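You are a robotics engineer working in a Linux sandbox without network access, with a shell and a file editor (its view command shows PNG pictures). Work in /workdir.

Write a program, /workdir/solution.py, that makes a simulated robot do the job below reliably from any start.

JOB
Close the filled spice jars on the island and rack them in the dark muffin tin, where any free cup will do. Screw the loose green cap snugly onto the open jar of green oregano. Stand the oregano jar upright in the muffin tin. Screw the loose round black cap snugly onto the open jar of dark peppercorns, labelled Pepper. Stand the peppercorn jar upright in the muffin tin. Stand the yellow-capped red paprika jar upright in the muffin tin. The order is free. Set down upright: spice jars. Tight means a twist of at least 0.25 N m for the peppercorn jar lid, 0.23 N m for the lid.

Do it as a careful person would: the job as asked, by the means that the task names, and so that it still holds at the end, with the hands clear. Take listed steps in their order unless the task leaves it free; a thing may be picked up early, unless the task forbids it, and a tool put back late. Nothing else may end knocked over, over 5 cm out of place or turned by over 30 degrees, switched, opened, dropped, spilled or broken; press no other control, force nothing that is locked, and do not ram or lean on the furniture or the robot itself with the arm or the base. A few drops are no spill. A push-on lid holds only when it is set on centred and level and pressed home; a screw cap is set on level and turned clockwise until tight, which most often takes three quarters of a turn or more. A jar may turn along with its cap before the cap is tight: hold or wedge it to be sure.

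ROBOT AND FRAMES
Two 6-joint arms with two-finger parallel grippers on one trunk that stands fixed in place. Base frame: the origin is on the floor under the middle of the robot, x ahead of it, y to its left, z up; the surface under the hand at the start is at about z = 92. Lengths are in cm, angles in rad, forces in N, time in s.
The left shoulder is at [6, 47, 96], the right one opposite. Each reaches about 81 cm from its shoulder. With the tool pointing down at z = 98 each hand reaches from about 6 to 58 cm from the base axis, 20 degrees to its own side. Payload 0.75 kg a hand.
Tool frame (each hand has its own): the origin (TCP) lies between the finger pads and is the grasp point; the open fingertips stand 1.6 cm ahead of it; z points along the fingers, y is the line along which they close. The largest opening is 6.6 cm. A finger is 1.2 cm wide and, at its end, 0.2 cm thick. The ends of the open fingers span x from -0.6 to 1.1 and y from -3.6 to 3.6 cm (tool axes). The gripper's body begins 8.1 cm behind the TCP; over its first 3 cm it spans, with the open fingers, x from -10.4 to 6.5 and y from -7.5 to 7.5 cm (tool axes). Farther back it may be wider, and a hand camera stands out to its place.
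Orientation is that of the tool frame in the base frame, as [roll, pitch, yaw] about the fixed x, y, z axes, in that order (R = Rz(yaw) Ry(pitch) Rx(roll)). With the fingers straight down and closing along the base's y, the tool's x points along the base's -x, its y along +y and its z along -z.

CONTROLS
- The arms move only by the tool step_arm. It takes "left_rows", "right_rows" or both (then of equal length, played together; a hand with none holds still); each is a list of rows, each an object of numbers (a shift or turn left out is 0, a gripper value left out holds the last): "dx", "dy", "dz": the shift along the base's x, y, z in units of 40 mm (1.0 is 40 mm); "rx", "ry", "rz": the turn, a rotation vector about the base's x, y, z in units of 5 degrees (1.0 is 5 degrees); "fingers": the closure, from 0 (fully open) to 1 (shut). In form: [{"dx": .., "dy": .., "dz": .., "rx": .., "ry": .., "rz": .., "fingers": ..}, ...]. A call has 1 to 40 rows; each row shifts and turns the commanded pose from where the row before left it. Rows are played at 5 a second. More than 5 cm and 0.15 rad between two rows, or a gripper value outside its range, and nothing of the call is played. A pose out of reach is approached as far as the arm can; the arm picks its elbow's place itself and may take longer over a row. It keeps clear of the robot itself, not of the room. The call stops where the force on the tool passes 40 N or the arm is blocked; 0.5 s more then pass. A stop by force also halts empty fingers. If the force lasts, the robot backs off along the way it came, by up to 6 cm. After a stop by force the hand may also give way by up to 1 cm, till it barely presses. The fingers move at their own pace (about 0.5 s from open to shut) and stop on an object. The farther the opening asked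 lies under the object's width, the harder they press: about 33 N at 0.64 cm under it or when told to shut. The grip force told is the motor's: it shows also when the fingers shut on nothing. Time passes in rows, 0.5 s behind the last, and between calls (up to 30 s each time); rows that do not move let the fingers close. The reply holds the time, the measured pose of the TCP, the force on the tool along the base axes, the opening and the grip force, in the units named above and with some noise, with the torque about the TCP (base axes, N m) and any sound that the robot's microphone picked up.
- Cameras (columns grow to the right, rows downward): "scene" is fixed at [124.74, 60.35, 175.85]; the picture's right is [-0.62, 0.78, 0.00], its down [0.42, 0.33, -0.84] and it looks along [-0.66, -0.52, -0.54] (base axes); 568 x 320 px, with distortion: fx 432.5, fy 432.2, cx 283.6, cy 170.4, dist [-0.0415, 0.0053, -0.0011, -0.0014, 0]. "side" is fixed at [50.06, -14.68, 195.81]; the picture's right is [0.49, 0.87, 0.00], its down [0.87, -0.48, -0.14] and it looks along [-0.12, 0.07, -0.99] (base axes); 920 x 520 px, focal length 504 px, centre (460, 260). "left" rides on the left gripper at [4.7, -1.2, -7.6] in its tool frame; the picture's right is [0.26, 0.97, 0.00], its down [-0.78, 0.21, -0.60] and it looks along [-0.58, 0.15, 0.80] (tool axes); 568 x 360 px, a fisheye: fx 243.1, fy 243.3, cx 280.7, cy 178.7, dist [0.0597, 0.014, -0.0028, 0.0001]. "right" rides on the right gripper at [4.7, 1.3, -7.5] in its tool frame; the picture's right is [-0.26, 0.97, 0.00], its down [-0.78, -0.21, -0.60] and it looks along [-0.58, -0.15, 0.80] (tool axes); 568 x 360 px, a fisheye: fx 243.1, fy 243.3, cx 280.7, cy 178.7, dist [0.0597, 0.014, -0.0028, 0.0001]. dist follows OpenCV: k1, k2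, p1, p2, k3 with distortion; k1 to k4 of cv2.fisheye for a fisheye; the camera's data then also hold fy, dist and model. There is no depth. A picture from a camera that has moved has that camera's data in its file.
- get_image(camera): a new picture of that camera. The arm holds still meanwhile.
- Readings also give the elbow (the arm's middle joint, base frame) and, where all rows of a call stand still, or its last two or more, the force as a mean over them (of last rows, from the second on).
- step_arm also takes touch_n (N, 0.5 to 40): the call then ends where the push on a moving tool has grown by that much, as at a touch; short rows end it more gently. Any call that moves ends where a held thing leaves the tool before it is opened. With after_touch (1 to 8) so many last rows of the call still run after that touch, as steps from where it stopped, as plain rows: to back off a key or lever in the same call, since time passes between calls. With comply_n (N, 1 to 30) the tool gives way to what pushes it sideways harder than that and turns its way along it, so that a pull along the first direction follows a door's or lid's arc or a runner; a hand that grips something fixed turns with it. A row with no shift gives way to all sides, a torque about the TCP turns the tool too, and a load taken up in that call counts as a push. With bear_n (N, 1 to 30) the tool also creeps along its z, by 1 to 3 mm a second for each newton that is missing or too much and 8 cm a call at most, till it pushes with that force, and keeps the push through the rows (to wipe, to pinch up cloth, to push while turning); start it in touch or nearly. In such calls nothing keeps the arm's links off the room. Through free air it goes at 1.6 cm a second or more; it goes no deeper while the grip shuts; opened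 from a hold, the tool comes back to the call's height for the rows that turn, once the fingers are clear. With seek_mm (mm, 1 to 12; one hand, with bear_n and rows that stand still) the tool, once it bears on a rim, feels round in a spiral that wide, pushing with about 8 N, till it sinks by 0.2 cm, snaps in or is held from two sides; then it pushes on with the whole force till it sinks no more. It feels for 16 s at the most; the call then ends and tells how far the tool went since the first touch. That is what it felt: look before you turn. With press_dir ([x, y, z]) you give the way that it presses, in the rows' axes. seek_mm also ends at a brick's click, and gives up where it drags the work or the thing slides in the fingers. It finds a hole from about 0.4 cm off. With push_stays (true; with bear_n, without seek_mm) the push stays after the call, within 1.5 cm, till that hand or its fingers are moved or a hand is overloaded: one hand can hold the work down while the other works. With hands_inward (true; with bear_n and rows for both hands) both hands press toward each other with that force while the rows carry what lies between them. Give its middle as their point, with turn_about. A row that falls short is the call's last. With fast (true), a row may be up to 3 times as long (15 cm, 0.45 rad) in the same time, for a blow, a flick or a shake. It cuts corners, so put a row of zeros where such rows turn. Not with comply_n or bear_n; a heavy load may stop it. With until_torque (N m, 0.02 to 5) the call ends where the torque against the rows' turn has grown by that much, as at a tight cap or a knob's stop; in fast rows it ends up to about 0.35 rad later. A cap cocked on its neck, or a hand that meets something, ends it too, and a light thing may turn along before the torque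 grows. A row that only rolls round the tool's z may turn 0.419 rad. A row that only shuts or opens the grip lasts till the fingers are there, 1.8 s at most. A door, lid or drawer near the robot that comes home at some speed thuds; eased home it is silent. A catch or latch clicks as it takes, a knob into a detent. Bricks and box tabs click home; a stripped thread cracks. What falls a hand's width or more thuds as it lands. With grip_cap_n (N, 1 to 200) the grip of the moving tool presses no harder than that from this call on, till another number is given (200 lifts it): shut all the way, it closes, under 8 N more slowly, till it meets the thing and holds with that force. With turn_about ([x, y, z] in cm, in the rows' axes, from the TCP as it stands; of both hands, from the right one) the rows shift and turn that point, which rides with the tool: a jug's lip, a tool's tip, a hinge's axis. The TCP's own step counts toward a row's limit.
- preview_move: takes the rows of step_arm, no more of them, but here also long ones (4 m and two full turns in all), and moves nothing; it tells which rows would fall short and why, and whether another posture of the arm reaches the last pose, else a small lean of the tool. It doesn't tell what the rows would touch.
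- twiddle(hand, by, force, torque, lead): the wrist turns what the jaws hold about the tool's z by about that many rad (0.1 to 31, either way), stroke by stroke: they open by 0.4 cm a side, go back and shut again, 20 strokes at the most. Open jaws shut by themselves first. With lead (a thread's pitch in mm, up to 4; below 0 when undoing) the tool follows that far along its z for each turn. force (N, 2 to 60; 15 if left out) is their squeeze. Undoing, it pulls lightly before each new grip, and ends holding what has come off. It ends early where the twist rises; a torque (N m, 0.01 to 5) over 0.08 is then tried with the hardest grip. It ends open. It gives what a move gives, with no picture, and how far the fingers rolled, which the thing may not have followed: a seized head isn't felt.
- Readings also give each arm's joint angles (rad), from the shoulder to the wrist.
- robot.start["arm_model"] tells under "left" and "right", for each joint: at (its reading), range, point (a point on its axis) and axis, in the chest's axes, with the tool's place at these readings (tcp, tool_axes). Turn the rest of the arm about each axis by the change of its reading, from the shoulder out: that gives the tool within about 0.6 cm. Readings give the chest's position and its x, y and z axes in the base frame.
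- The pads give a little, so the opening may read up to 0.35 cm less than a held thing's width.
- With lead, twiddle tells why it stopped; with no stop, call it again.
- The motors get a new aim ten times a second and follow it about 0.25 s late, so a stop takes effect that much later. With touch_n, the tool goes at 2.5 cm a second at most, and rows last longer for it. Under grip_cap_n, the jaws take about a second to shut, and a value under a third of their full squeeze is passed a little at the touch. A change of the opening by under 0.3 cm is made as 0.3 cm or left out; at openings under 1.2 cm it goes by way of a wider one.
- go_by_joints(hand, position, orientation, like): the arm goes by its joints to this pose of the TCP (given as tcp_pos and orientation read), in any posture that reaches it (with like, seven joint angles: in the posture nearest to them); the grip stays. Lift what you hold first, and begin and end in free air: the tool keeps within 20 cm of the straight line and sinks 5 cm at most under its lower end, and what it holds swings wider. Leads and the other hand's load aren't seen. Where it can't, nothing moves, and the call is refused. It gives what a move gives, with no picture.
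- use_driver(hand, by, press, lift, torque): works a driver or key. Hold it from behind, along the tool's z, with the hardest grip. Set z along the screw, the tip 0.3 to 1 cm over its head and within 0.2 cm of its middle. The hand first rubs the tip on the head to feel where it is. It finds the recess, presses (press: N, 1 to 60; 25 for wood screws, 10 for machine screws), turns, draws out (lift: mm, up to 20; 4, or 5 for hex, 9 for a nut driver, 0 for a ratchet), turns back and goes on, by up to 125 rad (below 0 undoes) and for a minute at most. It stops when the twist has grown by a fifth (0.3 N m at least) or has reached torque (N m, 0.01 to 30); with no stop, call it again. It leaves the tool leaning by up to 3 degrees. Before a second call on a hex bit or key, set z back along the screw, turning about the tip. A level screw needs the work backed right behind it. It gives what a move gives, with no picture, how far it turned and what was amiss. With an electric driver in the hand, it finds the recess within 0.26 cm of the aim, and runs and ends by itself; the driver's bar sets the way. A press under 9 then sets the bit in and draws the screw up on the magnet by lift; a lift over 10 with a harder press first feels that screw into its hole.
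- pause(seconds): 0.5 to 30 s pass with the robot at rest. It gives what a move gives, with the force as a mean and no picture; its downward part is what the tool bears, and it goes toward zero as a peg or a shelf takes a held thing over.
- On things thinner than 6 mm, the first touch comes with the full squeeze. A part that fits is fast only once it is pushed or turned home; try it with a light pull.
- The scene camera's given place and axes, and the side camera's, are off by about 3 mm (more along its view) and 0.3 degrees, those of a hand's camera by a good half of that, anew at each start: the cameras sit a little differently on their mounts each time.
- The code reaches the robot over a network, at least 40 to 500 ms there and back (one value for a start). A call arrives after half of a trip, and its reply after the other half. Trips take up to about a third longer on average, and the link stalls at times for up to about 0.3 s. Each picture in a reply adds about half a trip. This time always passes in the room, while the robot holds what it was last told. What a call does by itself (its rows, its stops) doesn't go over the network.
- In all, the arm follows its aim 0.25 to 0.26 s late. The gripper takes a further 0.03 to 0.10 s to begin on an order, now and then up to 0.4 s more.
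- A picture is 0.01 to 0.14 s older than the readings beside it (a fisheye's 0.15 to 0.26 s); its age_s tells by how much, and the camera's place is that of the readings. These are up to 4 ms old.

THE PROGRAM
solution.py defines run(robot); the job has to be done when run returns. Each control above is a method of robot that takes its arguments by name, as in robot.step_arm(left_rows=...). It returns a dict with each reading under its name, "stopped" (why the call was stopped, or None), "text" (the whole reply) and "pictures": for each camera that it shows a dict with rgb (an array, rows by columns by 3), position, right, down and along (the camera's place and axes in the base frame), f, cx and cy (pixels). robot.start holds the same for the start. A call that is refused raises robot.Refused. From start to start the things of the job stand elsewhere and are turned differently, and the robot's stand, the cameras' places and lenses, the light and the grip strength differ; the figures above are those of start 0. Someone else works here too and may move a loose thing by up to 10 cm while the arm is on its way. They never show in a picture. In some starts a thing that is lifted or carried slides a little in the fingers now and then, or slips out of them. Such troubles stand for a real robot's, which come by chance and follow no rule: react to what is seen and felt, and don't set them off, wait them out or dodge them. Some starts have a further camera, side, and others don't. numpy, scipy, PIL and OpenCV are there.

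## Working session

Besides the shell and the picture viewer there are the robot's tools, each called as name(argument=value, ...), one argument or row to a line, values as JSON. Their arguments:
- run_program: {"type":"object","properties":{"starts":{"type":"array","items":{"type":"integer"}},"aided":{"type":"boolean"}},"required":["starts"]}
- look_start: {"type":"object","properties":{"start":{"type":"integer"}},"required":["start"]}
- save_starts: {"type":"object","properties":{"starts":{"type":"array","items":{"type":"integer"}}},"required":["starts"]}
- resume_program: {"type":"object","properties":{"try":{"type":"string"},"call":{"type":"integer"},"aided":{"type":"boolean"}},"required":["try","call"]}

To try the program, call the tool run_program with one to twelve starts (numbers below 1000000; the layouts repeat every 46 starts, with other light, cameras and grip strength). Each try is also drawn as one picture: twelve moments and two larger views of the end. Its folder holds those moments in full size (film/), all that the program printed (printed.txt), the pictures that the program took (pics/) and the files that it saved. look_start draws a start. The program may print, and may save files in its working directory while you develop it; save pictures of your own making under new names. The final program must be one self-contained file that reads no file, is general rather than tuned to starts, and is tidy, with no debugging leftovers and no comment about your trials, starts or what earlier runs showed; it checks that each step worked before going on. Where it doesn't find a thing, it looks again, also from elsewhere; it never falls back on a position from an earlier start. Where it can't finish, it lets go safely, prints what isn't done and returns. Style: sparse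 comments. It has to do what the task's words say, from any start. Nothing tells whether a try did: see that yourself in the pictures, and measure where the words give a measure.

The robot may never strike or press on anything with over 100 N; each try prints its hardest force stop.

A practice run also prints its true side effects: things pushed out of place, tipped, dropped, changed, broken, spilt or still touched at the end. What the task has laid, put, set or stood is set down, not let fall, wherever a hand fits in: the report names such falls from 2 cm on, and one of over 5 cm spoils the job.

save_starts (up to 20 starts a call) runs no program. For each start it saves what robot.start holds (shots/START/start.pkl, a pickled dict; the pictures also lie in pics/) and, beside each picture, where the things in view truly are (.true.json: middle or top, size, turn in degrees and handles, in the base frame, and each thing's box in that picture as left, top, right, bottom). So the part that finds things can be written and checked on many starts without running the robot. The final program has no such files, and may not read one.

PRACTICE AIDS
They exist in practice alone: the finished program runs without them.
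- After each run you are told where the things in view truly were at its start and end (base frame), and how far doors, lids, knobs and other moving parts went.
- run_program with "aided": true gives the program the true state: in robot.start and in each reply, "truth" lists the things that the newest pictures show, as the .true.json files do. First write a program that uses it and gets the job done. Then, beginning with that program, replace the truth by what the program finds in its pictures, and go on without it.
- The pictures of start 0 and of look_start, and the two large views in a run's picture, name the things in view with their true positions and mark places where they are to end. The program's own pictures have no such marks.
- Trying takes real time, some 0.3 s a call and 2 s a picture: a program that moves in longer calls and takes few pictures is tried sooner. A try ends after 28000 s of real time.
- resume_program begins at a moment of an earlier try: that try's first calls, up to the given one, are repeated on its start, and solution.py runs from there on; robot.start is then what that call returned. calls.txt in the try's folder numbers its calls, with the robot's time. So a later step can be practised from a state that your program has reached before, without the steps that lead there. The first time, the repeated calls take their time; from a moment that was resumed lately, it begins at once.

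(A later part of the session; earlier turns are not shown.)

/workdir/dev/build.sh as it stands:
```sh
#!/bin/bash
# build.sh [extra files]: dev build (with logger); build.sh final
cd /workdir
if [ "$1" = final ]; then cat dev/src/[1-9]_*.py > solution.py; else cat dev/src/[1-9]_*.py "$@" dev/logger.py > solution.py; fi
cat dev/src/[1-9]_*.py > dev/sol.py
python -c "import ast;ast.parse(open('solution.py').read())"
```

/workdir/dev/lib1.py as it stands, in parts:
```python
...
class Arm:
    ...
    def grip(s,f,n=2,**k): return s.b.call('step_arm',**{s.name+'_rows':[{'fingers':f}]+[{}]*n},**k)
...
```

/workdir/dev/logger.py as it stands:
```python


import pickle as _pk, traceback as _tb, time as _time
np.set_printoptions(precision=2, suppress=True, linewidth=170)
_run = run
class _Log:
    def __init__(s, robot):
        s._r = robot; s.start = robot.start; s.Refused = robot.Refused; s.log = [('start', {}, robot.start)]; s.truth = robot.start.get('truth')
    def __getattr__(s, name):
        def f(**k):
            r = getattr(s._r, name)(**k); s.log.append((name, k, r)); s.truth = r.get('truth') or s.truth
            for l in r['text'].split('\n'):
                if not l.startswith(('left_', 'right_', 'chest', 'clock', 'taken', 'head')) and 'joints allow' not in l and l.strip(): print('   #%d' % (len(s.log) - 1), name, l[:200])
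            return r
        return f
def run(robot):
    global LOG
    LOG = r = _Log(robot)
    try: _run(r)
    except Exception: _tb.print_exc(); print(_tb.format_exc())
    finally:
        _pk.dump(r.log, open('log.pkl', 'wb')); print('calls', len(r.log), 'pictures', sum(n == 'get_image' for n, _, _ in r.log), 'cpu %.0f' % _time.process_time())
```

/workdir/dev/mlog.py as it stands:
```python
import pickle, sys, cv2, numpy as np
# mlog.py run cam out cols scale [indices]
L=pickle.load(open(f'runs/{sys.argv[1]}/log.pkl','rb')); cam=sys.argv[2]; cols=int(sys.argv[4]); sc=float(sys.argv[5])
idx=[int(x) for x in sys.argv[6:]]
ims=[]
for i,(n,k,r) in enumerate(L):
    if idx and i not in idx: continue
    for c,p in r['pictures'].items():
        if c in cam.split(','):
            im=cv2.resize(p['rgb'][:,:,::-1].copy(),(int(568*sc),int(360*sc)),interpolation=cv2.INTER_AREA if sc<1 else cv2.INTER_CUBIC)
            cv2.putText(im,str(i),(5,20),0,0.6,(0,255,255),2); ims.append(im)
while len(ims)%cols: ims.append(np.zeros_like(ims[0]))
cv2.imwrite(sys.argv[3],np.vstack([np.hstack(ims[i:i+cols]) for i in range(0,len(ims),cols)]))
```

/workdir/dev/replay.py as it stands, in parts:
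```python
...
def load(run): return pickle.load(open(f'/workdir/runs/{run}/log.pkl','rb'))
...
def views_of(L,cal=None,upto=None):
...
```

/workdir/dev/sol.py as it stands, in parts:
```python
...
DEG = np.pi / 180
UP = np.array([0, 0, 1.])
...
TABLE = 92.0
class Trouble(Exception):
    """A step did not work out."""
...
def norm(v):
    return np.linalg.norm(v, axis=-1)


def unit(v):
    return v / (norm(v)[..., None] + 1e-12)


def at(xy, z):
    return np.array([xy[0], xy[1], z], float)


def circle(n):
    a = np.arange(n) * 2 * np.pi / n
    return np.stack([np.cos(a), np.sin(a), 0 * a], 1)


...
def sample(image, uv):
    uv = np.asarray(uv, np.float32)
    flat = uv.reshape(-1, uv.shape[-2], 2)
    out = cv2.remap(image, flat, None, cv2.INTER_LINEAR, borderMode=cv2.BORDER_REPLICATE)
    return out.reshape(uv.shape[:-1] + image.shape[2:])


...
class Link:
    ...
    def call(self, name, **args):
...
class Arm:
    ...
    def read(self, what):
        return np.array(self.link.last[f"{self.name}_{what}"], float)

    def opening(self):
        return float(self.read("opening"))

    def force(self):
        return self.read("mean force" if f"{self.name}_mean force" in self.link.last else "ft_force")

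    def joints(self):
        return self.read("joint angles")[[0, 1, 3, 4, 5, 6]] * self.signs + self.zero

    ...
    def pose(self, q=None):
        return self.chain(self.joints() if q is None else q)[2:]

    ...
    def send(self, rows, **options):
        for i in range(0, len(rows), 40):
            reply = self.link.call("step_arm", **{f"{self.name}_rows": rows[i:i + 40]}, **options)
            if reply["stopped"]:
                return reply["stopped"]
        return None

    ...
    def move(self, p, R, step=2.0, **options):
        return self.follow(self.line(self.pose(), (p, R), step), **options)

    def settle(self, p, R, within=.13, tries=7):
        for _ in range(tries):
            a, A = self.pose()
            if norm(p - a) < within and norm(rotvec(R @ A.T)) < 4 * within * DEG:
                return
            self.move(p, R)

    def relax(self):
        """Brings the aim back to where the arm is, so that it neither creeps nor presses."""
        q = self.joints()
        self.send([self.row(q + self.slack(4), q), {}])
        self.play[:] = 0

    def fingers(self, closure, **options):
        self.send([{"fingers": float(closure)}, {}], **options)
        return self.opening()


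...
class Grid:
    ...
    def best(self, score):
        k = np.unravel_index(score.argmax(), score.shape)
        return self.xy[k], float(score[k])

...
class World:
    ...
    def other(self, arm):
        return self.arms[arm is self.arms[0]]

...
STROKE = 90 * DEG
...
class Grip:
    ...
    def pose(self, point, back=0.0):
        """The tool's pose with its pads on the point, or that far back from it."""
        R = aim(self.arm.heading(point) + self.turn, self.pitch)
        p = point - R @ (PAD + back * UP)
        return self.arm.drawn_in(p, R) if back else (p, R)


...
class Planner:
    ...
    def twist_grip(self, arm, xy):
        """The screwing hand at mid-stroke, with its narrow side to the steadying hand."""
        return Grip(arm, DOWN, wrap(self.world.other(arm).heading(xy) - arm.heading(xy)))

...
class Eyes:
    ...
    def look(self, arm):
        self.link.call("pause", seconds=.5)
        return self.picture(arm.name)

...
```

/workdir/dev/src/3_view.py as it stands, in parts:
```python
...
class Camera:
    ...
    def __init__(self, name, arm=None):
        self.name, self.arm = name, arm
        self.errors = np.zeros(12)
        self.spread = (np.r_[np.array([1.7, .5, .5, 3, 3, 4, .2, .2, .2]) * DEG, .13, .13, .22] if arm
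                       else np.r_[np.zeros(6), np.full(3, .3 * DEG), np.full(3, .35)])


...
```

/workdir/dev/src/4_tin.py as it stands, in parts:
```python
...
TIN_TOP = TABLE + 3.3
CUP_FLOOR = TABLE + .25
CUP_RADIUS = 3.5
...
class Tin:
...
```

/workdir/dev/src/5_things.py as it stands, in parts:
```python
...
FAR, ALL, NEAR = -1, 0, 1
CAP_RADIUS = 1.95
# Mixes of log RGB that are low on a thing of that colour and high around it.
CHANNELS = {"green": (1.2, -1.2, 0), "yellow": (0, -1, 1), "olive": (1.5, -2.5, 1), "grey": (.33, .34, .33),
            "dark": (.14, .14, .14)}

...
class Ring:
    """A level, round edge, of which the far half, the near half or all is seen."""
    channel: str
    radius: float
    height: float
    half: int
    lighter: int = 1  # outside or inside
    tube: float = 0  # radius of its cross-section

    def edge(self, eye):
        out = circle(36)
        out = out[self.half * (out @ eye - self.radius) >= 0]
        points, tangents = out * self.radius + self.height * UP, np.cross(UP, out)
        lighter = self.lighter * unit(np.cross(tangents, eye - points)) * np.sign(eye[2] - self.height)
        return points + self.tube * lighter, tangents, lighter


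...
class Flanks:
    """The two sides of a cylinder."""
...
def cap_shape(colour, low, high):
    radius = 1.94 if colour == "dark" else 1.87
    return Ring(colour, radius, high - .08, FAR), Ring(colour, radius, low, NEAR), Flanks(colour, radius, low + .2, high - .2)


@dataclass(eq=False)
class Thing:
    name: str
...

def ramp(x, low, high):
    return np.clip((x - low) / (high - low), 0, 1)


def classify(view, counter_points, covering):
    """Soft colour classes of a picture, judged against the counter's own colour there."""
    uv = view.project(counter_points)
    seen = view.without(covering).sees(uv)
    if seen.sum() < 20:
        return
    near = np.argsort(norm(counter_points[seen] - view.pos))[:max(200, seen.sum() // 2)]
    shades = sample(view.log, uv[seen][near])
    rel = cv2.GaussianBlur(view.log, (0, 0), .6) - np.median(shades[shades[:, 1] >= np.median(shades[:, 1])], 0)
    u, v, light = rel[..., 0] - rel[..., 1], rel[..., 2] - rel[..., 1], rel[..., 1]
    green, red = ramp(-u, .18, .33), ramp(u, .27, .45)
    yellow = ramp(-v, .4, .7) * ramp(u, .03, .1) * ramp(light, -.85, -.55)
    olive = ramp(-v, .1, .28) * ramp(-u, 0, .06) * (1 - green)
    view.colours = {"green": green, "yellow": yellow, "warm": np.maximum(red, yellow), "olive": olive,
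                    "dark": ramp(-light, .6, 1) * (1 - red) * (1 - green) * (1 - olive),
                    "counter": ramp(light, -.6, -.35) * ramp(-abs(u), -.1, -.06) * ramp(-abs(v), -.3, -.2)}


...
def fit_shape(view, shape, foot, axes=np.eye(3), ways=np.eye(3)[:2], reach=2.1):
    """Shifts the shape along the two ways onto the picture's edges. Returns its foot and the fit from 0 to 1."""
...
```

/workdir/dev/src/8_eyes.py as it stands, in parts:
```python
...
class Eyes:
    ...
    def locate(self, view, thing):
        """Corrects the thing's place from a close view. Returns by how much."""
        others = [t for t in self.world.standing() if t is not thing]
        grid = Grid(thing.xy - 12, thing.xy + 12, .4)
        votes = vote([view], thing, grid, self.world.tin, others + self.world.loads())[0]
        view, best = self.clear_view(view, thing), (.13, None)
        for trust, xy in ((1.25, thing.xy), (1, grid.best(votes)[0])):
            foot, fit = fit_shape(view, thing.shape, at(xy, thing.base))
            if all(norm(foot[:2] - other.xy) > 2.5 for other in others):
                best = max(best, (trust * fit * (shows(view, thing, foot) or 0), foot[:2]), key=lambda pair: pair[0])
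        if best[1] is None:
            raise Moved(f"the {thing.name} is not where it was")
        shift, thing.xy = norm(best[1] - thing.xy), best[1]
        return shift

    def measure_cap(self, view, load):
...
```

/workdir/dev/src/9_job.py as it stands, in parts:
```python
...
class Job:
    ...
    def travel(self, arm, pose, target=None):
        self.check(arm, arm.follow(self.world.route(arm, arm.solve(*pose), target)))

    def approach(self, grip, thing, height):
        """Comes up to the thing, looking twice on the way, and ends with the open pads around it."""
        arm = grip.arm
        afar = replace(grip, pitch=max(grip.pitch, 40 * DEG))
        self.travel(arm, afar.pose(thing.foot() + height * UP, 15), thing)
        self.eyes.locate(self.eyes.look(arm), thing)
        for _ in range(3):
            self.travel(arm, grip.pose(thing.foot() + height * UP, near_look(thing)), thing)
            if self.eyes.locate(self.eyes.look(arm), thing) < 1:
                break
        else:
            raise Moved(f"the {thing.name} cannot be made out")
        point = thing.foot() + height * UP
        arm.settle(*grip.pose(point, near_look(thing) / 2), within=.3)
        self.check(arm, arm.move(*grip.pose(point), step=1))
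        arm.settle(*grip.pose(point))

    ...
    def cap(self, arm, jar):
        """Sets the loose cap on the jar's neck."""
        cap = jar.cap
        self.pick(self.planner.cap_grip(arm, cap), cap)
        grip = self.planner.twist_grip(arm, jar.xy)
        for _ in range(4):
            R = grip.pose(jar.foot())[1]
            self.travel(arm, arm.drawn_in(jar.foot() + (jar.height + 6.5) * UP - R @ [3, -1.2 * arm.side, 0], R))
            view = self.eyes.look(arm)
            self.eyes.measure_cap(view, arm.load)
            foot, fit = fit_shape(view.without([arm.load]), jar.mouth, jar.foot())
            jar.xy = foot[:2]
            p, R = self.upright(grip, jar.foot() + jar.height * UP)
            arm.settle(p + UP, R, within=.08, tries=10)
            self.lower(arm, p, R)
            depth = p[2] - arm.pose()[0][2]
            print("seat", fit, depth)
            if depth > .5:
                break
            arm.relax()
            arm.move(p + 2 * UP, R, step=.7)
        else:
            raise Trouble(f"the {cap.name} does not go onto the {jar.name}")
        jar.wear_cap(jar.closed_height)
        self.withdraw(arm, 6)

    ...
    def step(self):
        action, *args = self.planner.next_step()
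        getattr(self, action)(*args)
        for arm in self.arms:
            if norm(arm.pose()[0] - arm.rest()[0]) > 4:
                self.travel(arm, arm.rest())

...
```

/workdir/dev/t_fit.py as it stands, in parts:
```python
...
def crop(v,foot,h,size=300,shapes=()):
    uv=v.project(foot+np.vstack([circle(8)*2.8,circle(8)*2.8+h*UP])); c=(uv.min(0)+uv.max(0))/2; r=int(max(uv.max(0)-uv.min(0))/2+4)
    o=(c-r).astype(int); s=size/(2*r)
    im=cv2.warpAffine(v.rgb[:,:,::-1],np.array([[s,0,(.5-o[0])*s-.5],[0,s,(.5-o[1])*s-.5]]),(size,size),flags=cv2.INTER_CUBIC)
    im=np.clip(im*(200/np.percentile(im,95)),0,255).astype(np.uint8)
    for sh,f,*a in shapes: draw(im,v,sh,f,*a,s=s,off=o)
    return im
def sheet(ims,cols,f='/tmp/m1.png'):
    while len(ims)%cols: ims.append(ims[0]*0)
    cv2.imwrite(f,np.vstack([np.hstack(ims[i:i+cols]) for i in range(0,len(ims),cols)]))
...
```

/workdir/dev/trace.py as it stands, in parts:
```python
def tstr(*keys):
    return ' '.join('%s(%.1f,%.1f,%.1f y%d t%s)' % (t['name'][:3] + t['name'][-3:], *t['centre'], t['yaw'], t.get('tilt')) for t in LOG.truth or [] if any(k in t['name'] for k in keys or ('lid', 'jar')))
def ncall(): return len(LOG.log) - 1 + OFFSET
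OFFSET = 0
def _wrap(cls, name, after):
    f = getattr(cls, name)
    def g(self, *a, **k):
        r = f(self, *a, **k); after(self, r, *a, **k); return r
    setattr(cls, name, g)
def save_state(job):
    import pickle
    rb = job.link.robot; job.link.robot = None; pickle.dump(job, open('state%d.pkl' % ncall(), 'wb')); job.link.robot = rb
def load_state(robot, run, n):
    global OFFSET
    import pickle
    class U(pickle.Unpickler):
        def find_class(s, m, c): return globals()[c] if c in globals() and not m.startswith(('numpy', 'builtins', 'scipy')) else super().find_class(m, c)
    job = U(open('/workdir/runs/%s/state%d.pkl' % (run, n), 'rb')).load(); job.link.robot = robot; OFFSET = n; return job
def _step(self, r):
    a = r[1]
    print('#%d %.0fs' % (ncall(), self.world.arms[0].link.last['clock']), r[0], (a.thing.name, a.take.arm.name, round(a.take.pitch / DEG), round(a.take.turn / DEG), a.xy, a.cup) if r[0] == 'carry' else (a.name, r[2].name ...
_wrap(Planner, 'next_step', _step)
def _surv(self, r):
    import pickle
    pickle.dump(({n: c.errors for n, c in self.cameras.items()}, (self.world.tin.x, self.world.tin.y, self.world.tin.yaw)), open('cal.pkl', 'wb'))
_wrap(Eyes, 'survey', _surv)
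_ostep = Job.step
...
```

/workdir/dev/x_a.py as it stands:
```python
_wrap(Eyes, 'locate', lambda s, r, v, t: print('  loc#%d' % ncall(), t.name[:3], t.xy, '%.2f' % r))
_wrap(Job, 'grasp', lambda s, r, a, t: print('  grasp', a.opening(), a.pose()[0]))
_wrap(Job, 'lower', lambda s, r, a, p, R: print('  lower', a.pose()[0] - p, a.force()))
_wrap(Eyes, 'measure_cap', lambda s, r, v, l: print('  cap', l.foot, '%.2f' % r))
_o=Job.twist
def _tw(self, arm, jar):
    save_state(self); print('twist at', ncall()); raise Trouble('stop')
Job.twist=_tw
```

run_program(
  starts=[0],
  aided=true,
)

```text
start 0: the program ran to its end; ended at 106 s after 50 calls; force stops 0; side effects: none; picture: runs/014_start0/film.png
truly, at the start (base frame, cm): spice jar middle [40.9, 16.2, 97.0], turned 44.0 degrees; muffin tin middle [63.3, 3.1, 93.6], turned -97.0 degrees; peppercorn jar middle [38.6, -15.5, 98.1], turned 143.0 degrees; spice jar middle [37.6, -23.7, 97.0], turned 14.0 degrees; lid middle [37.6, -23.7, 101.4], turned 14.0 degrees; lid middle [35.0, 5.0, 92.9], turned -90.0 degrees; peppercorn jar lid middle [35.0, -9.0, 93.1], turned -90.0 degrees; left island drawer middle [46.4, 21.0, 77.6], slid to 0.0 (shut 0.0, open 37.0)
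truly, at the end (base frame, cm): spice jar middle [40.9, 16.2, 97.0], turned 44.0 degrees; muffin tin middle [63.3, 3.1, 93.6], turned -97.0 degrees; peppercorn jar middle [38.6, -15.5, 98.1], turned 143.0 degrees; spice jar middle [37.6, -23.7, 97.0], turned 14.0 degrees; grill dial middle [60.7, -51.3, 97.3], turned to 0.0 degrees (shut 0.0, open 230.0); lid middle [37.6, -23.7, 101.4], turned 14.0 degrees
truly, parts that move: left island drawer slides from 0 (shut) to 370 (open) mm: 0 at the start, 0 to 0 on the way, 0 at the end; grill dial turns from 0 (shut) to 230 (open) degrees: 0 at the start, 0 to 0 on the way, 0 at the end; middle island drawer slides from 0 (shut) to 370 (open) mm: 0 at the start, 0 to 0 on the way, 0 at the end
Traceback (most recent call last):
  File "solution.py", line 1426, in run
    try: _run(r)
         ~~~~^^^
  File "solution.py", line 1368, in run
    Job(robot).work()
    ~~~~~~~~~~~~~~~^^
  File "solution.py", line 1364, in work
    self.step()
    ~~~~~~~~~^^
  File "solution.py", line 1398, in _jstep
    def _jstep(self): save_state(self); _ostep(self)
                      ~~~~~~~~~~^^^^^^
  File "solution.py", line 1382, in save_state
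    rb = job.link.robot; job.link.robot = None; pickle.dump(job, open('state%d.pkl' % ncall(), 'wb')); job.link.robot = rb
                                                ~~~~~~~~~~~^^^^^^^^^^^^^^^^^^^^^^^^^^^^^^^^^^^^^^^^^^
_pickle.PicklingError: Can't pickle <class '<run_path>.Job'>: import of module '<run_path>' failed
Traceback (most recent call last):
  File "solution.py", line 1426, in run
    try: _run(r)
         ~~~~^^^
  File "solution.py", line 1368, in run
    Job(robot).work()
    ~~~~~~~~~~~~~~~^^
  File "solution.py", line 1364, in work
    self.step()
    ~~~~~~~~~^^
  File "solution.py", line 1398, in _jstep
    def _jstep(self): save_state(self); _ostep(self)
                      ~~~~~~~~~~^^^^^^
  File "solution.py", line 1382, in save_state
    rb = job.link.robot; job.link.robot = None; pickle.dump(job, open('state%d.pkl' % ncall(), 'wb')); job.link.robot = rb
                                                ~~~~~~~~~~~^^^^^^^^^^^^^^^^^^^^^^^^^^^^^^^^^^^^^^^^^^
_pickle.PicklingError: Can't pickle <class '<run_path>.Job'>: import of module '<run_path>' failed

calls 51 pictures 16 cpu 10
```

```bash
cd /workdir; python - <<'EOF'
p='/workdir/dev/trace.py'; s=open(p).read()
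s=s.replace("def save_state(job):",'''import sys as _sys, types as _types
_sys.modules['solmod'] = _m = _types.ModuleType('solmod')
for _k, _v in list(globals().items()):
    if isinstance(_v, type) and _v.__module__ == __name__: _v.__module__ = 'solmod'; setattr(_m, _k, _v)
def save_state(job):''')
a=s.index("    class U("); b=s.index("    job = U(")
s=s[:a]+s[b:].replace("U(open('/workdir/runs/%s/state%d.pkl' % (run, n), 'rb')).load()","pickle.load(open('/workdir/runs/%s/state%d.pkl' % (run, n), 'rb'))")
open(p,'w').write(s)
p='/workdir/dev/logger.py'; s=open(p).read()
s=s.replace("_tb.print_exc(); print(_tb.format_exc())","print(''.join(l + '\\n' for l in _tb.format_exc().split('\\n') if l.strip(' ~^'))[-900:])")
open(p,'w').write(s)
EOF
dev/build.sh dev/trace.py dev/x_a.py; wc -l dev/src/*
```

```text
   73 dev/src/1_base.py
  184 dev/src/2_arm.py
  152 dev/src/3_view.py
  143 dev/src/4_tin.py
  173 dev/src/5_things.py
  136 dev/src/6_world.py
  208 dev/src/7_plan.py
  143 dev/src/8_eyes.py
  156 dev/src/9_job.py
 1368 total
```

run_program(
  starts=[0],
  aided=true,
)

```text
start 0: the program ran to its end; ended at 198 s after 104 calls; force stops 0; side effects: none; picture: runs/015_start0/film.png
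truly, at the start (base frame, cm): spice jar middle [40.9, 16.2, 97.0], turned 44.0 degrees; muffin tin middle [63.3, 3.1, 93.6], turned -97.0 degrees; peppercorn jar middle [38.6, -15.5, 98.1], turned 143.0 degrees; spice jar middle [37.6, -23.7, 97.0], turned 14.0 degrees; lid middle [37.6, -23.7, 101.4], turned 14.0 degrees; lid middle [35.0, 5.0, 92.9], turned -90.0 degrees; peppercorn jar lid middle [35.0, -9.0, 93.1], turned -90.0 degrees; left island drawer middle [46.4, 21.0, 77.6], slid to 0.0 (shut 0.0, open 37.0)
truly, at the end (base frame, cm): spice jar middle [41.0, 16.1, 97.0], turned 44.0 degrees; muffin tin middle [63.3, 3.1, 93.6], turned -97.0 degrees; peppercorn jar middle [38.6, -15.5, 98.1], turned 143.0 degrees; spice jar middle [53.5, -7.9, 97.4], turned -3.0 degrees; lid middle [41.0, 16.1, 101.7], turned 27.0 degrees; peppercorn jar lid middle [35.0, -9.0, 93.1], turned -90.0 degrees; lid middle [53.5, -7.9, 101.8], turned -3.0 degrees
truly, parts that move: left island drawer slides from 0 (shut) to 370 (open) mm: 0 at the start, 0 to 0 on the way, 0 at the end; grill dial turns from 0 (shut) to 230 (open) degrees: 0 at the start, 0 to 0 on the way, 0 at the end; middle island drawer slides from 0 (shut) to 370 (open) mm: 0 at the start, 0 to 0 on the way, 0 at the end
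#50 106s carry ('paprika jar', 'right', 60, 20, array([53.45, -7.5 ]), 2)
  loc#53 pap [ 37.47 -23.64] 0.64
  loc#56 pap [ 37.32 -23.42] 0.26
  grasp 4.12 [ 37.29 -23.17  98.27]
  lower [-0.07 -0.17  0.58] [6.  4.5 5.6]
#71 144s cap ('left', 'oregano jar')
  loc#74 gre [34.95  5.21] 0.59
  loc#77 gre [34.93  5.25] 0.04
  grasp 3.8 [35.05  5.05 94.09]
  cap [0.03 0.12 2.09] 0.53
  lower [-0.09  0.08 -1.27] [ 9.2 -8.9 20.4]
seat 0.7553096815517677 1.265592567053801
#98 186s tighten ('left', 'oregano jar')
  loc#101 ore [41.94 17.88] 1.82
Traceback (most recent call last):
  File "solution.py", line 1428, in run
    try: _run(r)
  File "solution.py", line 1368, in run
    Job(robot).work()
  File "solution.py", line 1364, in work
    self.step()
  File "solution.py", line 1400, in _jstep
    def _jstep(self): save_state(self); _ostep(self)
  File "solution.py", line 1356, in step
    getattr(self, action)(*args)
  File "solution.py", line 1343, in tighten
    self.approach(Grip(holder, HOLDER_PITCH, 0), jar, jar.closed_height + HOLDER_HEIGHT)
  File "solution.py", line 1244, in approach
    if self.eyes.locate(self.eyes.look(arm), thing) < 1:
  File "solution.py", line 1378, in g
    r = f(self, *a, **k); after(self, r, *a, **k); return r
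  File "solution.py", line 1200, in locate
    raise Moved(f"the {thing.name} is not where it was")
solmod.Moved: the oregano jar is not where it was

calls 105 pictures 24 cpu 11
```

```bash
cd /workdir; rm /tmp/m1.png; python dev/mlog.py 015_start0 left,right /tmp/m1.png 3 .9 | tail -1; python - <<'EOF'
import pickle
L=pickle.load(open('/workdir/runs/015_start0/log.pkl','rb'))
idx=[i for i,(n,k,r) in enumerate(L) if r['pictures'] and i>56]; print(idx)
import os; os.system('cd /workdir; python dev/mlog.py 015_start0 left,right /tmp/m1.png 3 .9 '+' '.join(map(str,idx)))
for i in (100,103): print(L[i][2]['right_tcp_pos'],L[i][2]['right_orientation'],L[i][2]['right_joint angles'])
EOF
```

```text
[63, 74, 77, 85, 101, 104]
[35.23, 6.54, 106.11] [-3.084, 0.848, -2.018] [1.079, 0.36, 0.0, 1.3, -0.04, 0.632, 0.0]
[37.23, 11.09, 99.71] [-2.983, 1.393, -1.89] [1.072, 0.541, 0.0, 1.569, -0.052, -0.365, 0.016]
```

View /tmp/m1.png

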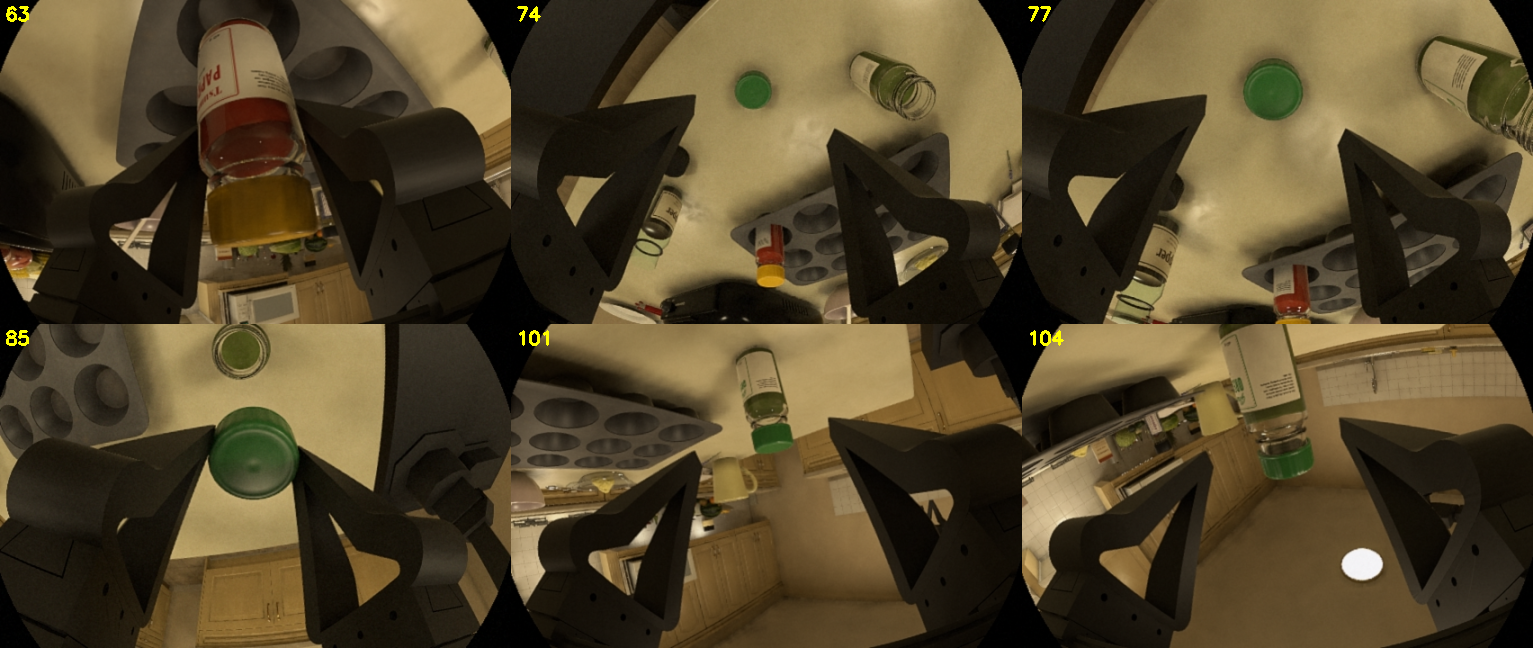

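```bash
cd /workdir; python - <<'EOF'
p='/workdir/dev/src/5_things.py'; s=open(p).read()
s=s.replace('''"yellow": (0, -1, 1), "olive": (1.5, -2.5, 1), "grey": (.33, .34, .33),
            "dark"''','''"yellow": (0, -1, 1), "olive": (1.5, -2.5, 1), "red": (-1, 1, 0),
            "grey": (.33, .34, .33), "dark"''')
s=s.replace('''        out = circle(36)
        out = out[self.half * (out @ eye - self.radius) >= 0]
        points, tangents = out * self.radius + self.height * UP, np.cross(UP, out)
        lighter = self.lighter * unit(np.cross(tangents, eye - points)) * np.sign(eye[2] - self.height)
''','''        out, flip = circle(36), 1 if self.half == NEAR or eye[2] > self.height else -1
        out = out[flip * self.half * (out @ eye - self.radius) >= 0]
        points, tangents = out * self.radius + self.height * UP, np.cross(UP, out)
        lighter = flip * self.lighter * unit(np.cross(tangents, eye - points))
''')
s=s.replace('''"""A level, round edge, of which the far half, the near half or all is seen."""''','''"""A level, round edge, of which the far half, the near half or all is seen from above."""''')
a=s.index('@dataclass(eq=False)\nclass Thing'); b=s.index('def ramp')
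s=s[:a]+'''def spice_shape(colour):
    """Label, foot and sides of a short jar that is filled with a coloured spice."""
    return (Ring(colour, 2.15, 5.78, NEAR), Ring("grey", 2.15, 5.78, NEAR), Ring(colour, 2.05, .1, NEAR),
            Flanks(colour, 2.1, 5.8, 7.4), Flanks("grey", 2.15, 5.8, 7.4))


@dataclass(eq=False)
class Thing:
    name: str
    radius: float
    height: float
    grip_height: float
    marks: tuple  # colours along its axis: (colour, height)
    top: tuple  # edges
    body: tuple = ()
    xy: np.ndarray = None
    base: float = TABLE

    @property
    def shape(self):
        return self.body + self.top

    def foot(self):
        return at(self.xy, self.base)

    def corners(self):
        ring = 1.1 * self.radius * circle(8)
        return self.foot() + np.vstack([ring, ring + self.height * UP])


@dataclass(eq=False)
class Jar(Thing):
    cap: Thing = None
    closed_height: float = 0
    mouth: tuple = ()  # its edges as seen from straight above
    capped: bool = False
    tight: bool = False
    racked: bool = False

    def wear_cap(self, height):
        colour = self.cap.top[0].channel
        self.capped, self.height = True, height
        self.top, self.marks = cap_shape(colour, height - self.cap.height, height), ((colour, height - .7),)


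def make_things():
    green = Thing("green cap", CAP_RADIUS, 1.8, 2.1, (("green", 1.2),), cap_shape("green", 0, 1.8))
    black = Thing("black cap", CAP_RADIUS, 2.2, 2.3, (("dark", 1.4),), cap_shape("dark", 0, 2.2))
    paprika = Jar("paprika jar", 2.15, 10.3, 6.2, (("yellow", 9.7), ("warm", 7)), cap_shape("yellow", 8.45, 10.3),
                  spice_shape("red"), capped=True, tight=True)
    oregano = Jar("oregano jar", 2.15, 10.0, 6.2, (("olive", 5), ("olive", 6.2)),
                  (Flanks("grey", 1.72, 8.6, 9.8), Ring("grey", 1.42, 10, ALL, -1)), spice_shape("olive"),
                  cap=green, closed_height=10.3, mouth=(Ring("olive", 1.33, 8.1, ALL), Ring("grey", 1.33, 8.1, ALL)))
    outside, inside = Ring("dark", 1.8, 10.05, ALL, 1, .14), Ring("dark", 1.8, 10.05, ALL, -1, .14)
    pepper = Jar("peppercorn jar", 2.3, 12.3, 7.8, (("dark", 6.5), ("dark", 7.5)), (outside, inside),
                 (Flanks("dark", 2.03, 6.5, 7.6),), cap=black, closed_height=12.6,
                 mouth=(outside, replace(inside, half=FAR), Ring("dark", 2.05, 7.5, NEAR)))
    return [paprika, oregano, pepper], [green, black]


'''+s[b:]
a=s.index('    if seen.sum() < 20:\n        return\n    near'); b=s.index('    u, v, light = rel')
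s=s[:a]+'''    if seen.sum() >= 40:
        near = np.argsort(norm(counter_points[seen] - view.pos))[:max(200, seen.sum() // 2)]
        shades = sample(view.log, uv[seen][near])
        view.camera.counter_shade = np.median(shades[shades[:, 1] >= np.median(shades[:, 1])], 0)
    if view.camera.counter_shade is None:
        return
    rel = cv2.GaussianBlur(view.log, (0, 0), .6) - view.camera.counter_shade
'''+s[b:]
open(p,'w').write(s)
p='/workdir/dev/src/3_view.py'; s=open(p).read()
s=s.replace("        self.errors = np.zeros(12)\n","        self.errors = np.zeros(12)\n        self.counter_shade = None\n")
open(p,'w').write(s)
p='/workdir/dev/src/4_tin.py'; s=open(p).read()
s=s.replace("CUP_FLOOR = TABLE + .25","CUP_FLOOR = TABLE + .45")
open(p,'w').write(s)
p='/workdir/dev/src/9_job.py'; s=open(p).read()
s=s.replace("max(grip.pitch, 40 * DEG)","max(grip.pitch, 55 * DEG)").replace("jar.wear_cap(jar.closed_height)","jar.wear_cap(jar.closed_height + .3)")
open(p,'w').write(s)
p='/workdir/dev/trace.py'; s=open(p).read()
s=s.replace("job.link.robot = robot; OFFSET = n; return job","""job.link.robot = robot; OFFSET = n
    jars, caps = make_things()
    for old, new in zip(job.world.jars + job.world.caps, jars + caps):
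        state = {k: getattr(old, k) for k in ('xy', 'base', 'capped', 'tight', 'racked', 'cap') if hasattr(old, k)}; h = old.height
        old.__dict__ = {**new.__dict__, **state}
    for j in job.world.jars:
        if j.cap and j.capped: j.wear_cap(j.closed_height + .3 * (not j.tight))
    for c in job.eyes.cameras.values(): c.__dict__.setdefault('counter_shade', None)
    return job""")
open(p,'w').write(s)
EOF
cat > dev/x_b.py <<'EOF'
_wrap(Eyes, 'locate', lambda s, r, v, t: print('  loc#%d' % ncall(), t.name[:3], t.xy, '%.2f' % r))
_wrap(Job, 'grasp', lambda s, r, a, t: print('  grasp', a.opening(), a.pose()[0]))
def _tw(self, arm, jar):
    holder = self.world.other(arm); grip = self.planner.twist_grip(arm, jar.xy)
    print('held', tstr('spice'), holder.force(), holder.read('moment'))
    point = jar.foot() + (jar.height + .3) * UP
    self.travel(arm, grip.pose(point, 5.5), jar)
    v = self.eyes.look(arm); foot, fit = fit_shape(v, jar.top, jar.foot()); print(foot, fit, tstr('lid'))
    save_state(self); print('twist at', ncall()); raise Trouble('stop')
Job.twist=_tw
def run(robot):
    job = load_state(robot, '015_start0', 98); job.step()
EOF
dev/build.sh dev/trace.py dev/x_b.py
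```

```text
(no output)
```

resume_program(
  try="015_start0",
  call=98,
  aided=true,
)

```text
start 0: the program ran to its end; ended at 215 s after 19 calls; force stops 0; side effects: spice is still touched; picture: runs/016_start0/film.png
truly, at the start (base frame, cm): spice jar middle [40.9, 16.2, 97.0], turned 44.0 degrees; muffin tin middle [63.3, 3.1, 93.6], turned -97.0 degrees; peppercorn jar middle [38.6, -15.5, 98.1], turned 143.0 degrees; spice jar middle [37.6, -23.7, 97.0], turned 14.0 degrees; lid middle [37.6, -23.7, 101.4], turned 14.0 degrees; lid middle [35.0, 5.0, 92.9], turned -90.0 degrees; peppercorn jar lid middle [35.0, -9.0, 93.1], turned -90.0 degrees; left island drawer middle [46.4, 21.0, 77.6], slid to 0.0 (shut 0.0, open 37.0)
truly, at the end (base frame, cm): spice jar middle [41.2, 16.1, 97.0], turned 44.0 degrees; muffin tin middle [63.3, 3.1, 93.6], turned -97.0 degrees; peppercorn jar middle [38.6, -15.5, 98.1], turned 143.0 degrees; spice jar middle [53.5, -7.9, 97.4], turned -3.0 degrees; lid middle [41.2, 16.1, 101.8], turned 27.0 degrees; peppercorn jar lid middle [35.0, -9.0, 93.1], turned -90.0 degrees; lid middle [53.5, -7.9, 101.8], turned -3.0 degrees; lavender sprig middle [76.7, 37.5, 92.4], turned 10.0 degrees
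truly, parts that move: left island drawer slides from 0 (shut) to 370 (open) mm: 0 at the start, 0 to 0 on the way, 0 at the end; grill dial turns from 0 (shut) to 230 (open) degrees: 0 at the start, 0 to 0 on the way, 0 at the end; middle island drawer slides from 0 (shut) to 370 (open) mm: 0 at the start, 0 to 0 on the way, 0 at the end
#98 186s tighten ('left', 'oregano jar')
  loc#101 ore [41.07 16.53] 0.34
  loc#104 ore [40.41 15.21] 1.47
  loc#107 ore [40.56 15.55] 0.37
  grasp 4.12 [40.66 15.68 98.27]
held spijar(41.2,16.1,97.0 y44 t0) spijar(53.5,-7.9,97.4 y-3 t0) [-2.3 -3.2 -0.2] [ 0.    0.1  -0.05]
[41.11 16.31 92.  ] 0.48929573815573546 lidlid(41.2,16.1,101.8 y27 t0) peplid(35.0,-9.0,93.1 y-90 t0) lidlid(53.5,-7.9,101.8 y-3 t0)
twist at 117
Traceback (most recent call last):
  File "solution.py", line 1451, in run
    try: _run(r)
  File "solution.py", line 1432, in run
    job = load_state(robot, '015_start0', 98); job.step()
  File "solution.py", line 1419, in _jstep
    def _jstep(self): save_state(self); _ostep(self)
  File "solution.py", line 1367, in step
    getattr(self, action)(*args)
  File "solution.py", line 1357, in tighten
    self.twist(arm, jar)
  File "solution.py", line 1429, in _tw
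    save_state(self); print('twist at', ncall()); raise Trouble('stop')
solmod.Trouble: stop

calls 20 pictures 4 cpu 1
```

```bash
cd /workdir; cat >> dev/replay.py <<'EOF'
def resumed(run,base,n):
    """log of a resumed run, with the base run's calibration"""
    L=load(base)[:n+1]+load(run)[1:]; cal,t=pickle.load(open(f'/workdir/runs/{base}/cal.pkl','rb'))
    return (L,Tin(*t))+views_of(L,cal)
EOF
cat > /workdir/dev/t_x.py <<'EOF'
from t_fit import *
L,tin,arms,cams,V=resumed('016_start0','015_start0',98); jars,caps=make_things(); j=jars[1]; j.wear_cap(10.6); ims=[]
for i in (101,104,107,117):
    v=V[i]; foot,sc=fit_shape(v,j.shape,at([41,16.3],TABLE)); print(v.pos,foot,sc)
    ims+=[crop(v,foot,10.6,400,[(j.shape,foot),(j.shape,at([41.05,16.35],TABLE))][k:k+1]) for k in (0,1)]
sheet(ims,4)
EOF
rm /tmp/m1.png; python dev/t_x.py
```

```text
[ 30.44   0.03 112.88] [41.06 16.52 92.  ] 0.7143441101234242
[31.43  2.39 96.79] [40.41 15.24 92.  ] 0.34830359177641274
[31.16  1.15 95.93] [40.58 15.58 92.  ] 0.3766256059386423
[ 39.62  10.81 115.05] [41.12 16.32 92.  ] 0.20809853792261446
```

View /tmp/m1.png

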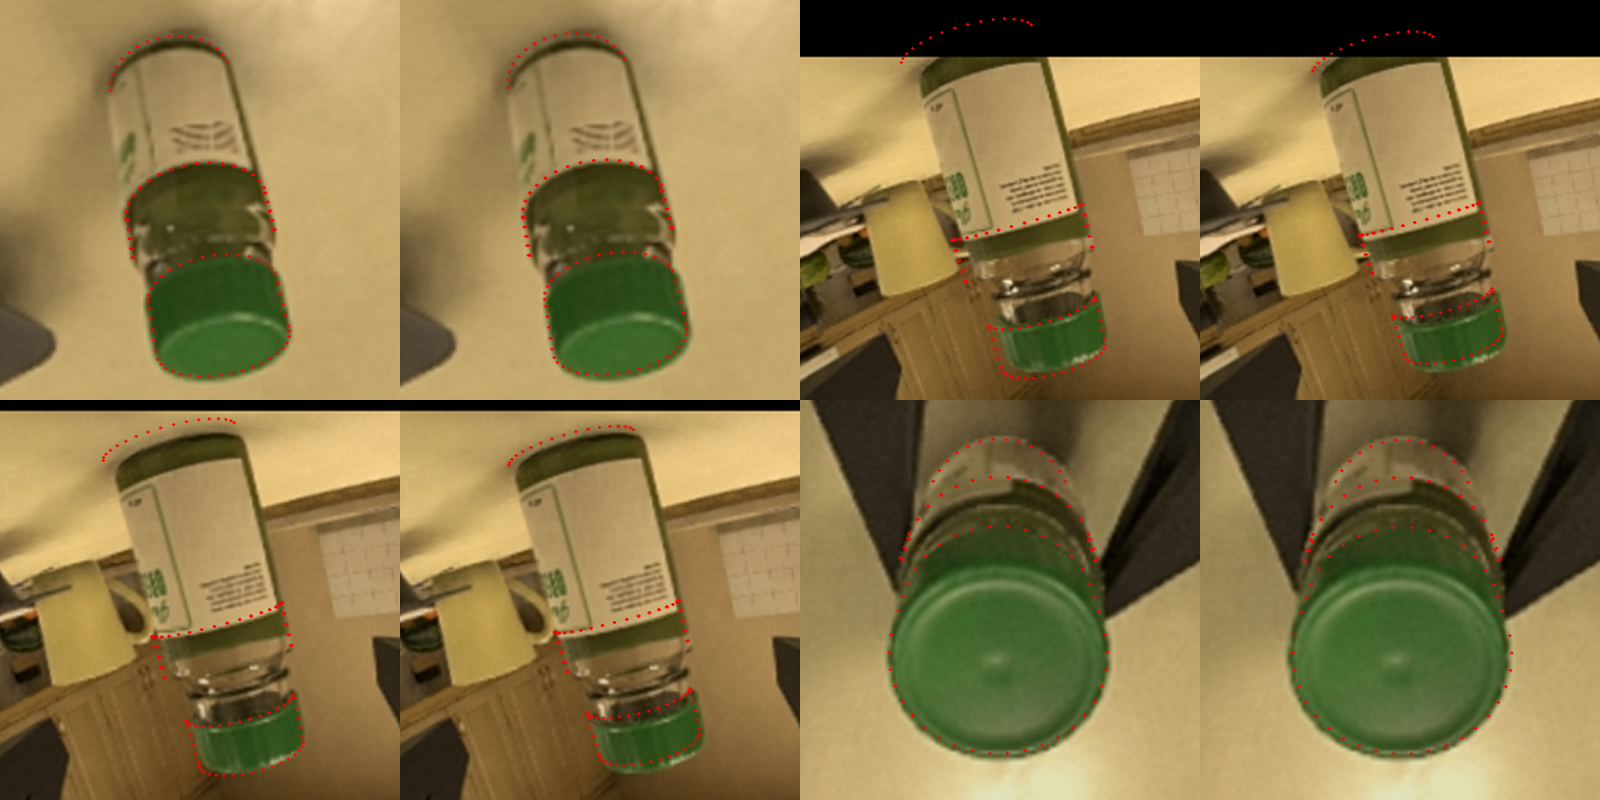

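```bash
cd /workdir; head -3 runs/016_start0/calls.txt | cut -c1-150; tail -2 runs/016_start0/calls.txt | cut -c1-150; ls runs/016_start0
python - <<'EOF'
p='/workdir/dev/src/8_eyes.py'; s=open(p).read()
s=s.replace('''        shift, thing.xy = norm(best[1] - thing.xy), best[1]
        return shift
''','''        shift, ray = best[1] - thing.xy, thing.foot() + thing.grip_height * UP - view.pos
        depth = shift @ unit(ray[:2])
        if -unit(ray)[2] < .35 and abs(depth) < 2.5:  # a level view says little about distance
            shift -= depth * unit(ray[:2])
        thing.xy = thing.xy + shift
        return norm(shift)
''')
open(p,'w').write(s)
EOF
cat > dev/x_c.py <<'EOF'
def lid(): 
    t=[t for t in LOG.truth if 'lid' in t['name'] and abs(t['centre'][0]-41)<2][0]; j=[t for t in LOG.truth if 'jar' in t['name'] and 'lid' not in t['name'] and abs(t['centre'][1]-16)<2][0]
    return 'lid %s y%d jar %s y%d t%s' % (t['centre'], t['yaw'], j['centre'], j['yaw'], j['tilt'])
def run(robot):
    self = load_state(robot, '016_start0', 117); arm, holder = self.arms; jar = self.world.jars[1]; jar.xy = np.array([41.11, 16.31])
    grip = self.planner.twist_grip(arm, jar.xy)
    for k in range(7):
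        top = jar.foot() + (jar.height + .3) * UP
        R = replace(grip, turn=grip.turn + STROKE / 2).pose(top)[1]
        p = top - R @ [.1, 0, 0]
        if k == 0: arm.settle(p + 2.2 * UP, R, .2); arm.move(p, R, .7)
        arm.settle(p, R)
        o = arm.fingers(1); arm.relax()
        m0 = arm.read('moment'); print(k, 'open', o, arm.pose()[0] - p, 'F', arm.force(), 'M', m0)
        out = []
        for i in range(9):
            q0 = arm.joints()[5]
            st = arm.send([{'rz': -.5, 'dz': -.002}] * 4)
            out.append('%.0f:%.2f/%.2f' % ((arm.joints()[5] - q0) / DEG, arm.read('moment')[2], holder.read('moment')[2]))
            if abs(arm.read('moment')[2]) > .3:
                self.link.call('get_image', camera='scene'); out.append(lid())
            if abs(arm.read('moment')[2]) > .3: break
        self.link.call('get_image', camera='scene'); print('  ', *out, lid(), arm.pose()[0] - p, arm.force())
        if abs(arm.read('moment')[2]) > .3: break
        arm.fingers(.15); arm.move(p, R)
    save_state(self); print(ncall())
    for i in range(14):
        q0 = arm.joints()[5]; st = arm.send([{'rz': -.2}] * 2 + [{}] * 2); self.link.call('get_image', camera='scene')
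        print('%.1f:%.2f/%.2f' % ((arm.joints()[5] - q0) / DEG, arm.read('moment')[2], holder.read('moment')[2]), lid(), st)
EOF
dev/build.sh dev/trace.py dev/x_c.py
```

```text
1 5.1 s step_arm
2 10.0 s step_arm
3 10.1 s get_image
116 214.6 s pause
117 214.8 s get_image
calls.txt
film
film.png
log.pkl
pics
printed.txt
solution.py
state117.pkl
state98.pkl
```

resume_program(
  try="016_start0",
  call=117,
  aided=true,
)

```text
start 0: the program ran to its end; ended at 308 s after 77 calls; force stops 0; side effects: spice is still touched; spice/cap is still touched; picture: runs/017_start0/film.png
truly, at the start (base frame, cm): spice jar middle [40.9, 16.2, 97.0], turned 44.0 degrees; muffin tin middle [63.3, 3.1, 93.6], turned -97.0 degrees; peppercorn jar middle [38.6, -15.5, 98.1], turned 143.0 degrees; spice jar middle [37.6, -23.7, 97.0], turned 14.0 degrees; lid middle [37.6, -23.7, 101.4], turned 14.0 degrees; lid middle [35.0, 5.0, 92.9], turned -90.0 degrees; peppercorn jar lid middle [35.0, -9.0, 93.1], turned -90.0 degrees; left island drawer middle [46.4, 21.0, 77.6], slid to 0.0 (shut 0.0, open 37.0)
truly, at the end (base frame, cm): spice jar middle [40.5, 16.0, 97.5], turned 30.0 degrees; muffin tin middle [63.3, 3.1, 93.6], turned -97.0 degrees; peppercorn jar middle [38.6, -15.5, 98.1], turned 143.0 degrees; spice jar middle [53.5, -7.9, 97.4], turned -3.0 degrees; lid middle [40.6, 15.9, 101.9], turned 103.0 degrees; peppercorn jar lid middle [35.0, -9.0, 93.1], turned -90.0 degrees; lid middle [53.5, -7.9, 101.8], turned -3.0 degrees; lavender sprig middle [76.7, 37.5, 92.4], turned 10.0 degrees
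truly, parts that move: left island drawer slides from 0 (shut) to 370 (open) mm: 0 at the start, 0 to 0 on the way, 0 at the end; grill dial turns from 0 (shut) to 230 (open) degrees: 0 at the start, 0 to 0 on the way, 0 at the end
0 open 3.73 [ 0.1   0.05 -0.02] F [-1.7  0.5  0.1] M [-0.35 -0.12  0.02]
   9:0.11/-0.08 10:0.09/-0.06 10:0.09/-0.06 10:0.13/-0.01 10:0.10/0.02 10:0.10/0.01 10:0.11/0.01 10:0.15/0.02 10:0.08/-0.08 lid [40.9, 16.2, 101.8] y-62 jar [40.8, 16.3, 97.2] y44 t2 [-0.04 -0.01  0.11] [-8.1  7.2  0.5]
1 open 3.8 [ 0.    0.06 -0.13] F [ 13.1 -11.7   7.5] M [-0.03  0.14 -0.02]
   10:0.11/-0.01 10:0.10/-0.03 10:0.07/0.01 10:0.08/0.04 10:0.12/0.01 10:0.11/-0.03 10:0.11/-0.04 10:0.09/0.01 10:0.14/0.00 lid [40.8, 16.2, 101.9] y-152 jar [40.7, 16.4, 97.3] y44 t2 [-0.1   0.1   0.11] [-14.1  12.1  -4.2]
2 open 3.73 [ 0.06 -0.03  0.08] F [ 8.2 -7.6  5.6] M [0.17 0.42 0.  ]
   10:0.09/-0.09 10:0.12/-0.05 10:0.10/-0.08 10:0.09/-0.02 10:0.11/-0.01 10:0.13/-0.01 10:0.24/-0.12 9:0.41/-0.29 lid [41.0, 16.2, 101.9] y130 jar [40.9, 16.3, 97.5] y44 t2 lid [41.0, 16.2, 101.9] y130 jar [40.9, 16.3, 97.5] y44 t2 [0.08 0.11 0.2 ] [-11.8   9.5  -2.8]
166
2.1:0.46/-0.28 lid [41.0, 16.2, 101.9] y128 jar [40.9, 16.3, 97.5] y44 t2 None
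1.9:0.49/-0.35 lid [41.0, 16.2, 101.9] y126 jar [40.9, 16.3, 97.5] y44 t2 None
1.8:0.45/-0.38 lid [41.0, 16.2, 101.9] y124 jar [40.9, 16.3, 97.5] y44 t2 None
1.7:0.53/-0.42 lid [41.0, 16.2, 101.9] y123 jar [40.9, 16.3, 97.4] y44 t2 None
2.0:0.48/-0.42 lid [40.9, 16.2, 101.9] y121 jar [40.8, 16.3, 97.4] y44 t2 None
2.1:0.55/-0.45 lid [40.9, 16.2, 101.9] y119 jar [40.8, 16.3, 97.5] y44 t2 None
1.7:0.62/-0.44 lid [40.9, 16.2, 101.9] y117 jar [40.8, 16.3, 97.5] y44 t2 None
1.1:0.80/-0.65 lid [40.9, 16.2, 101.9] y116 jar [40.9, 16.3, 97.5] y44 t2 None
1.9:0.84/-0.73 lid [40.9, 16.2, 101.9] y115 jar [40.8, 16.3, 97.5] y43 t2 None
2.0:0.82/-0.72 lid [40.9, 16.1, 101.9] y114 jar [40.8, 16.2, 97.5] y41 t1 None
2.5:0.68/-0.60 lid [40.8, 16.1, 101.9] y111 jar [40.8, 16.2, 97.5] y38 t1 None
1.9:0.69/-0.54 lid [40.7, 16.1, 101.9] y109 jar [40.7, 16.2, 97.5] y36 t1 None
2.7:0.51/-0.44 lid [40.7, 16.0, 101.9] y106 jar [40.6, 16.1, 97.5] y33 t1 None
2.8:0.28/-0.25 lid [40.6, 15.9, 101.9] y103 jar [40.5, 16.0, 97.5] y30 t1 None
calls 78 pictures 18 cpu 1
```

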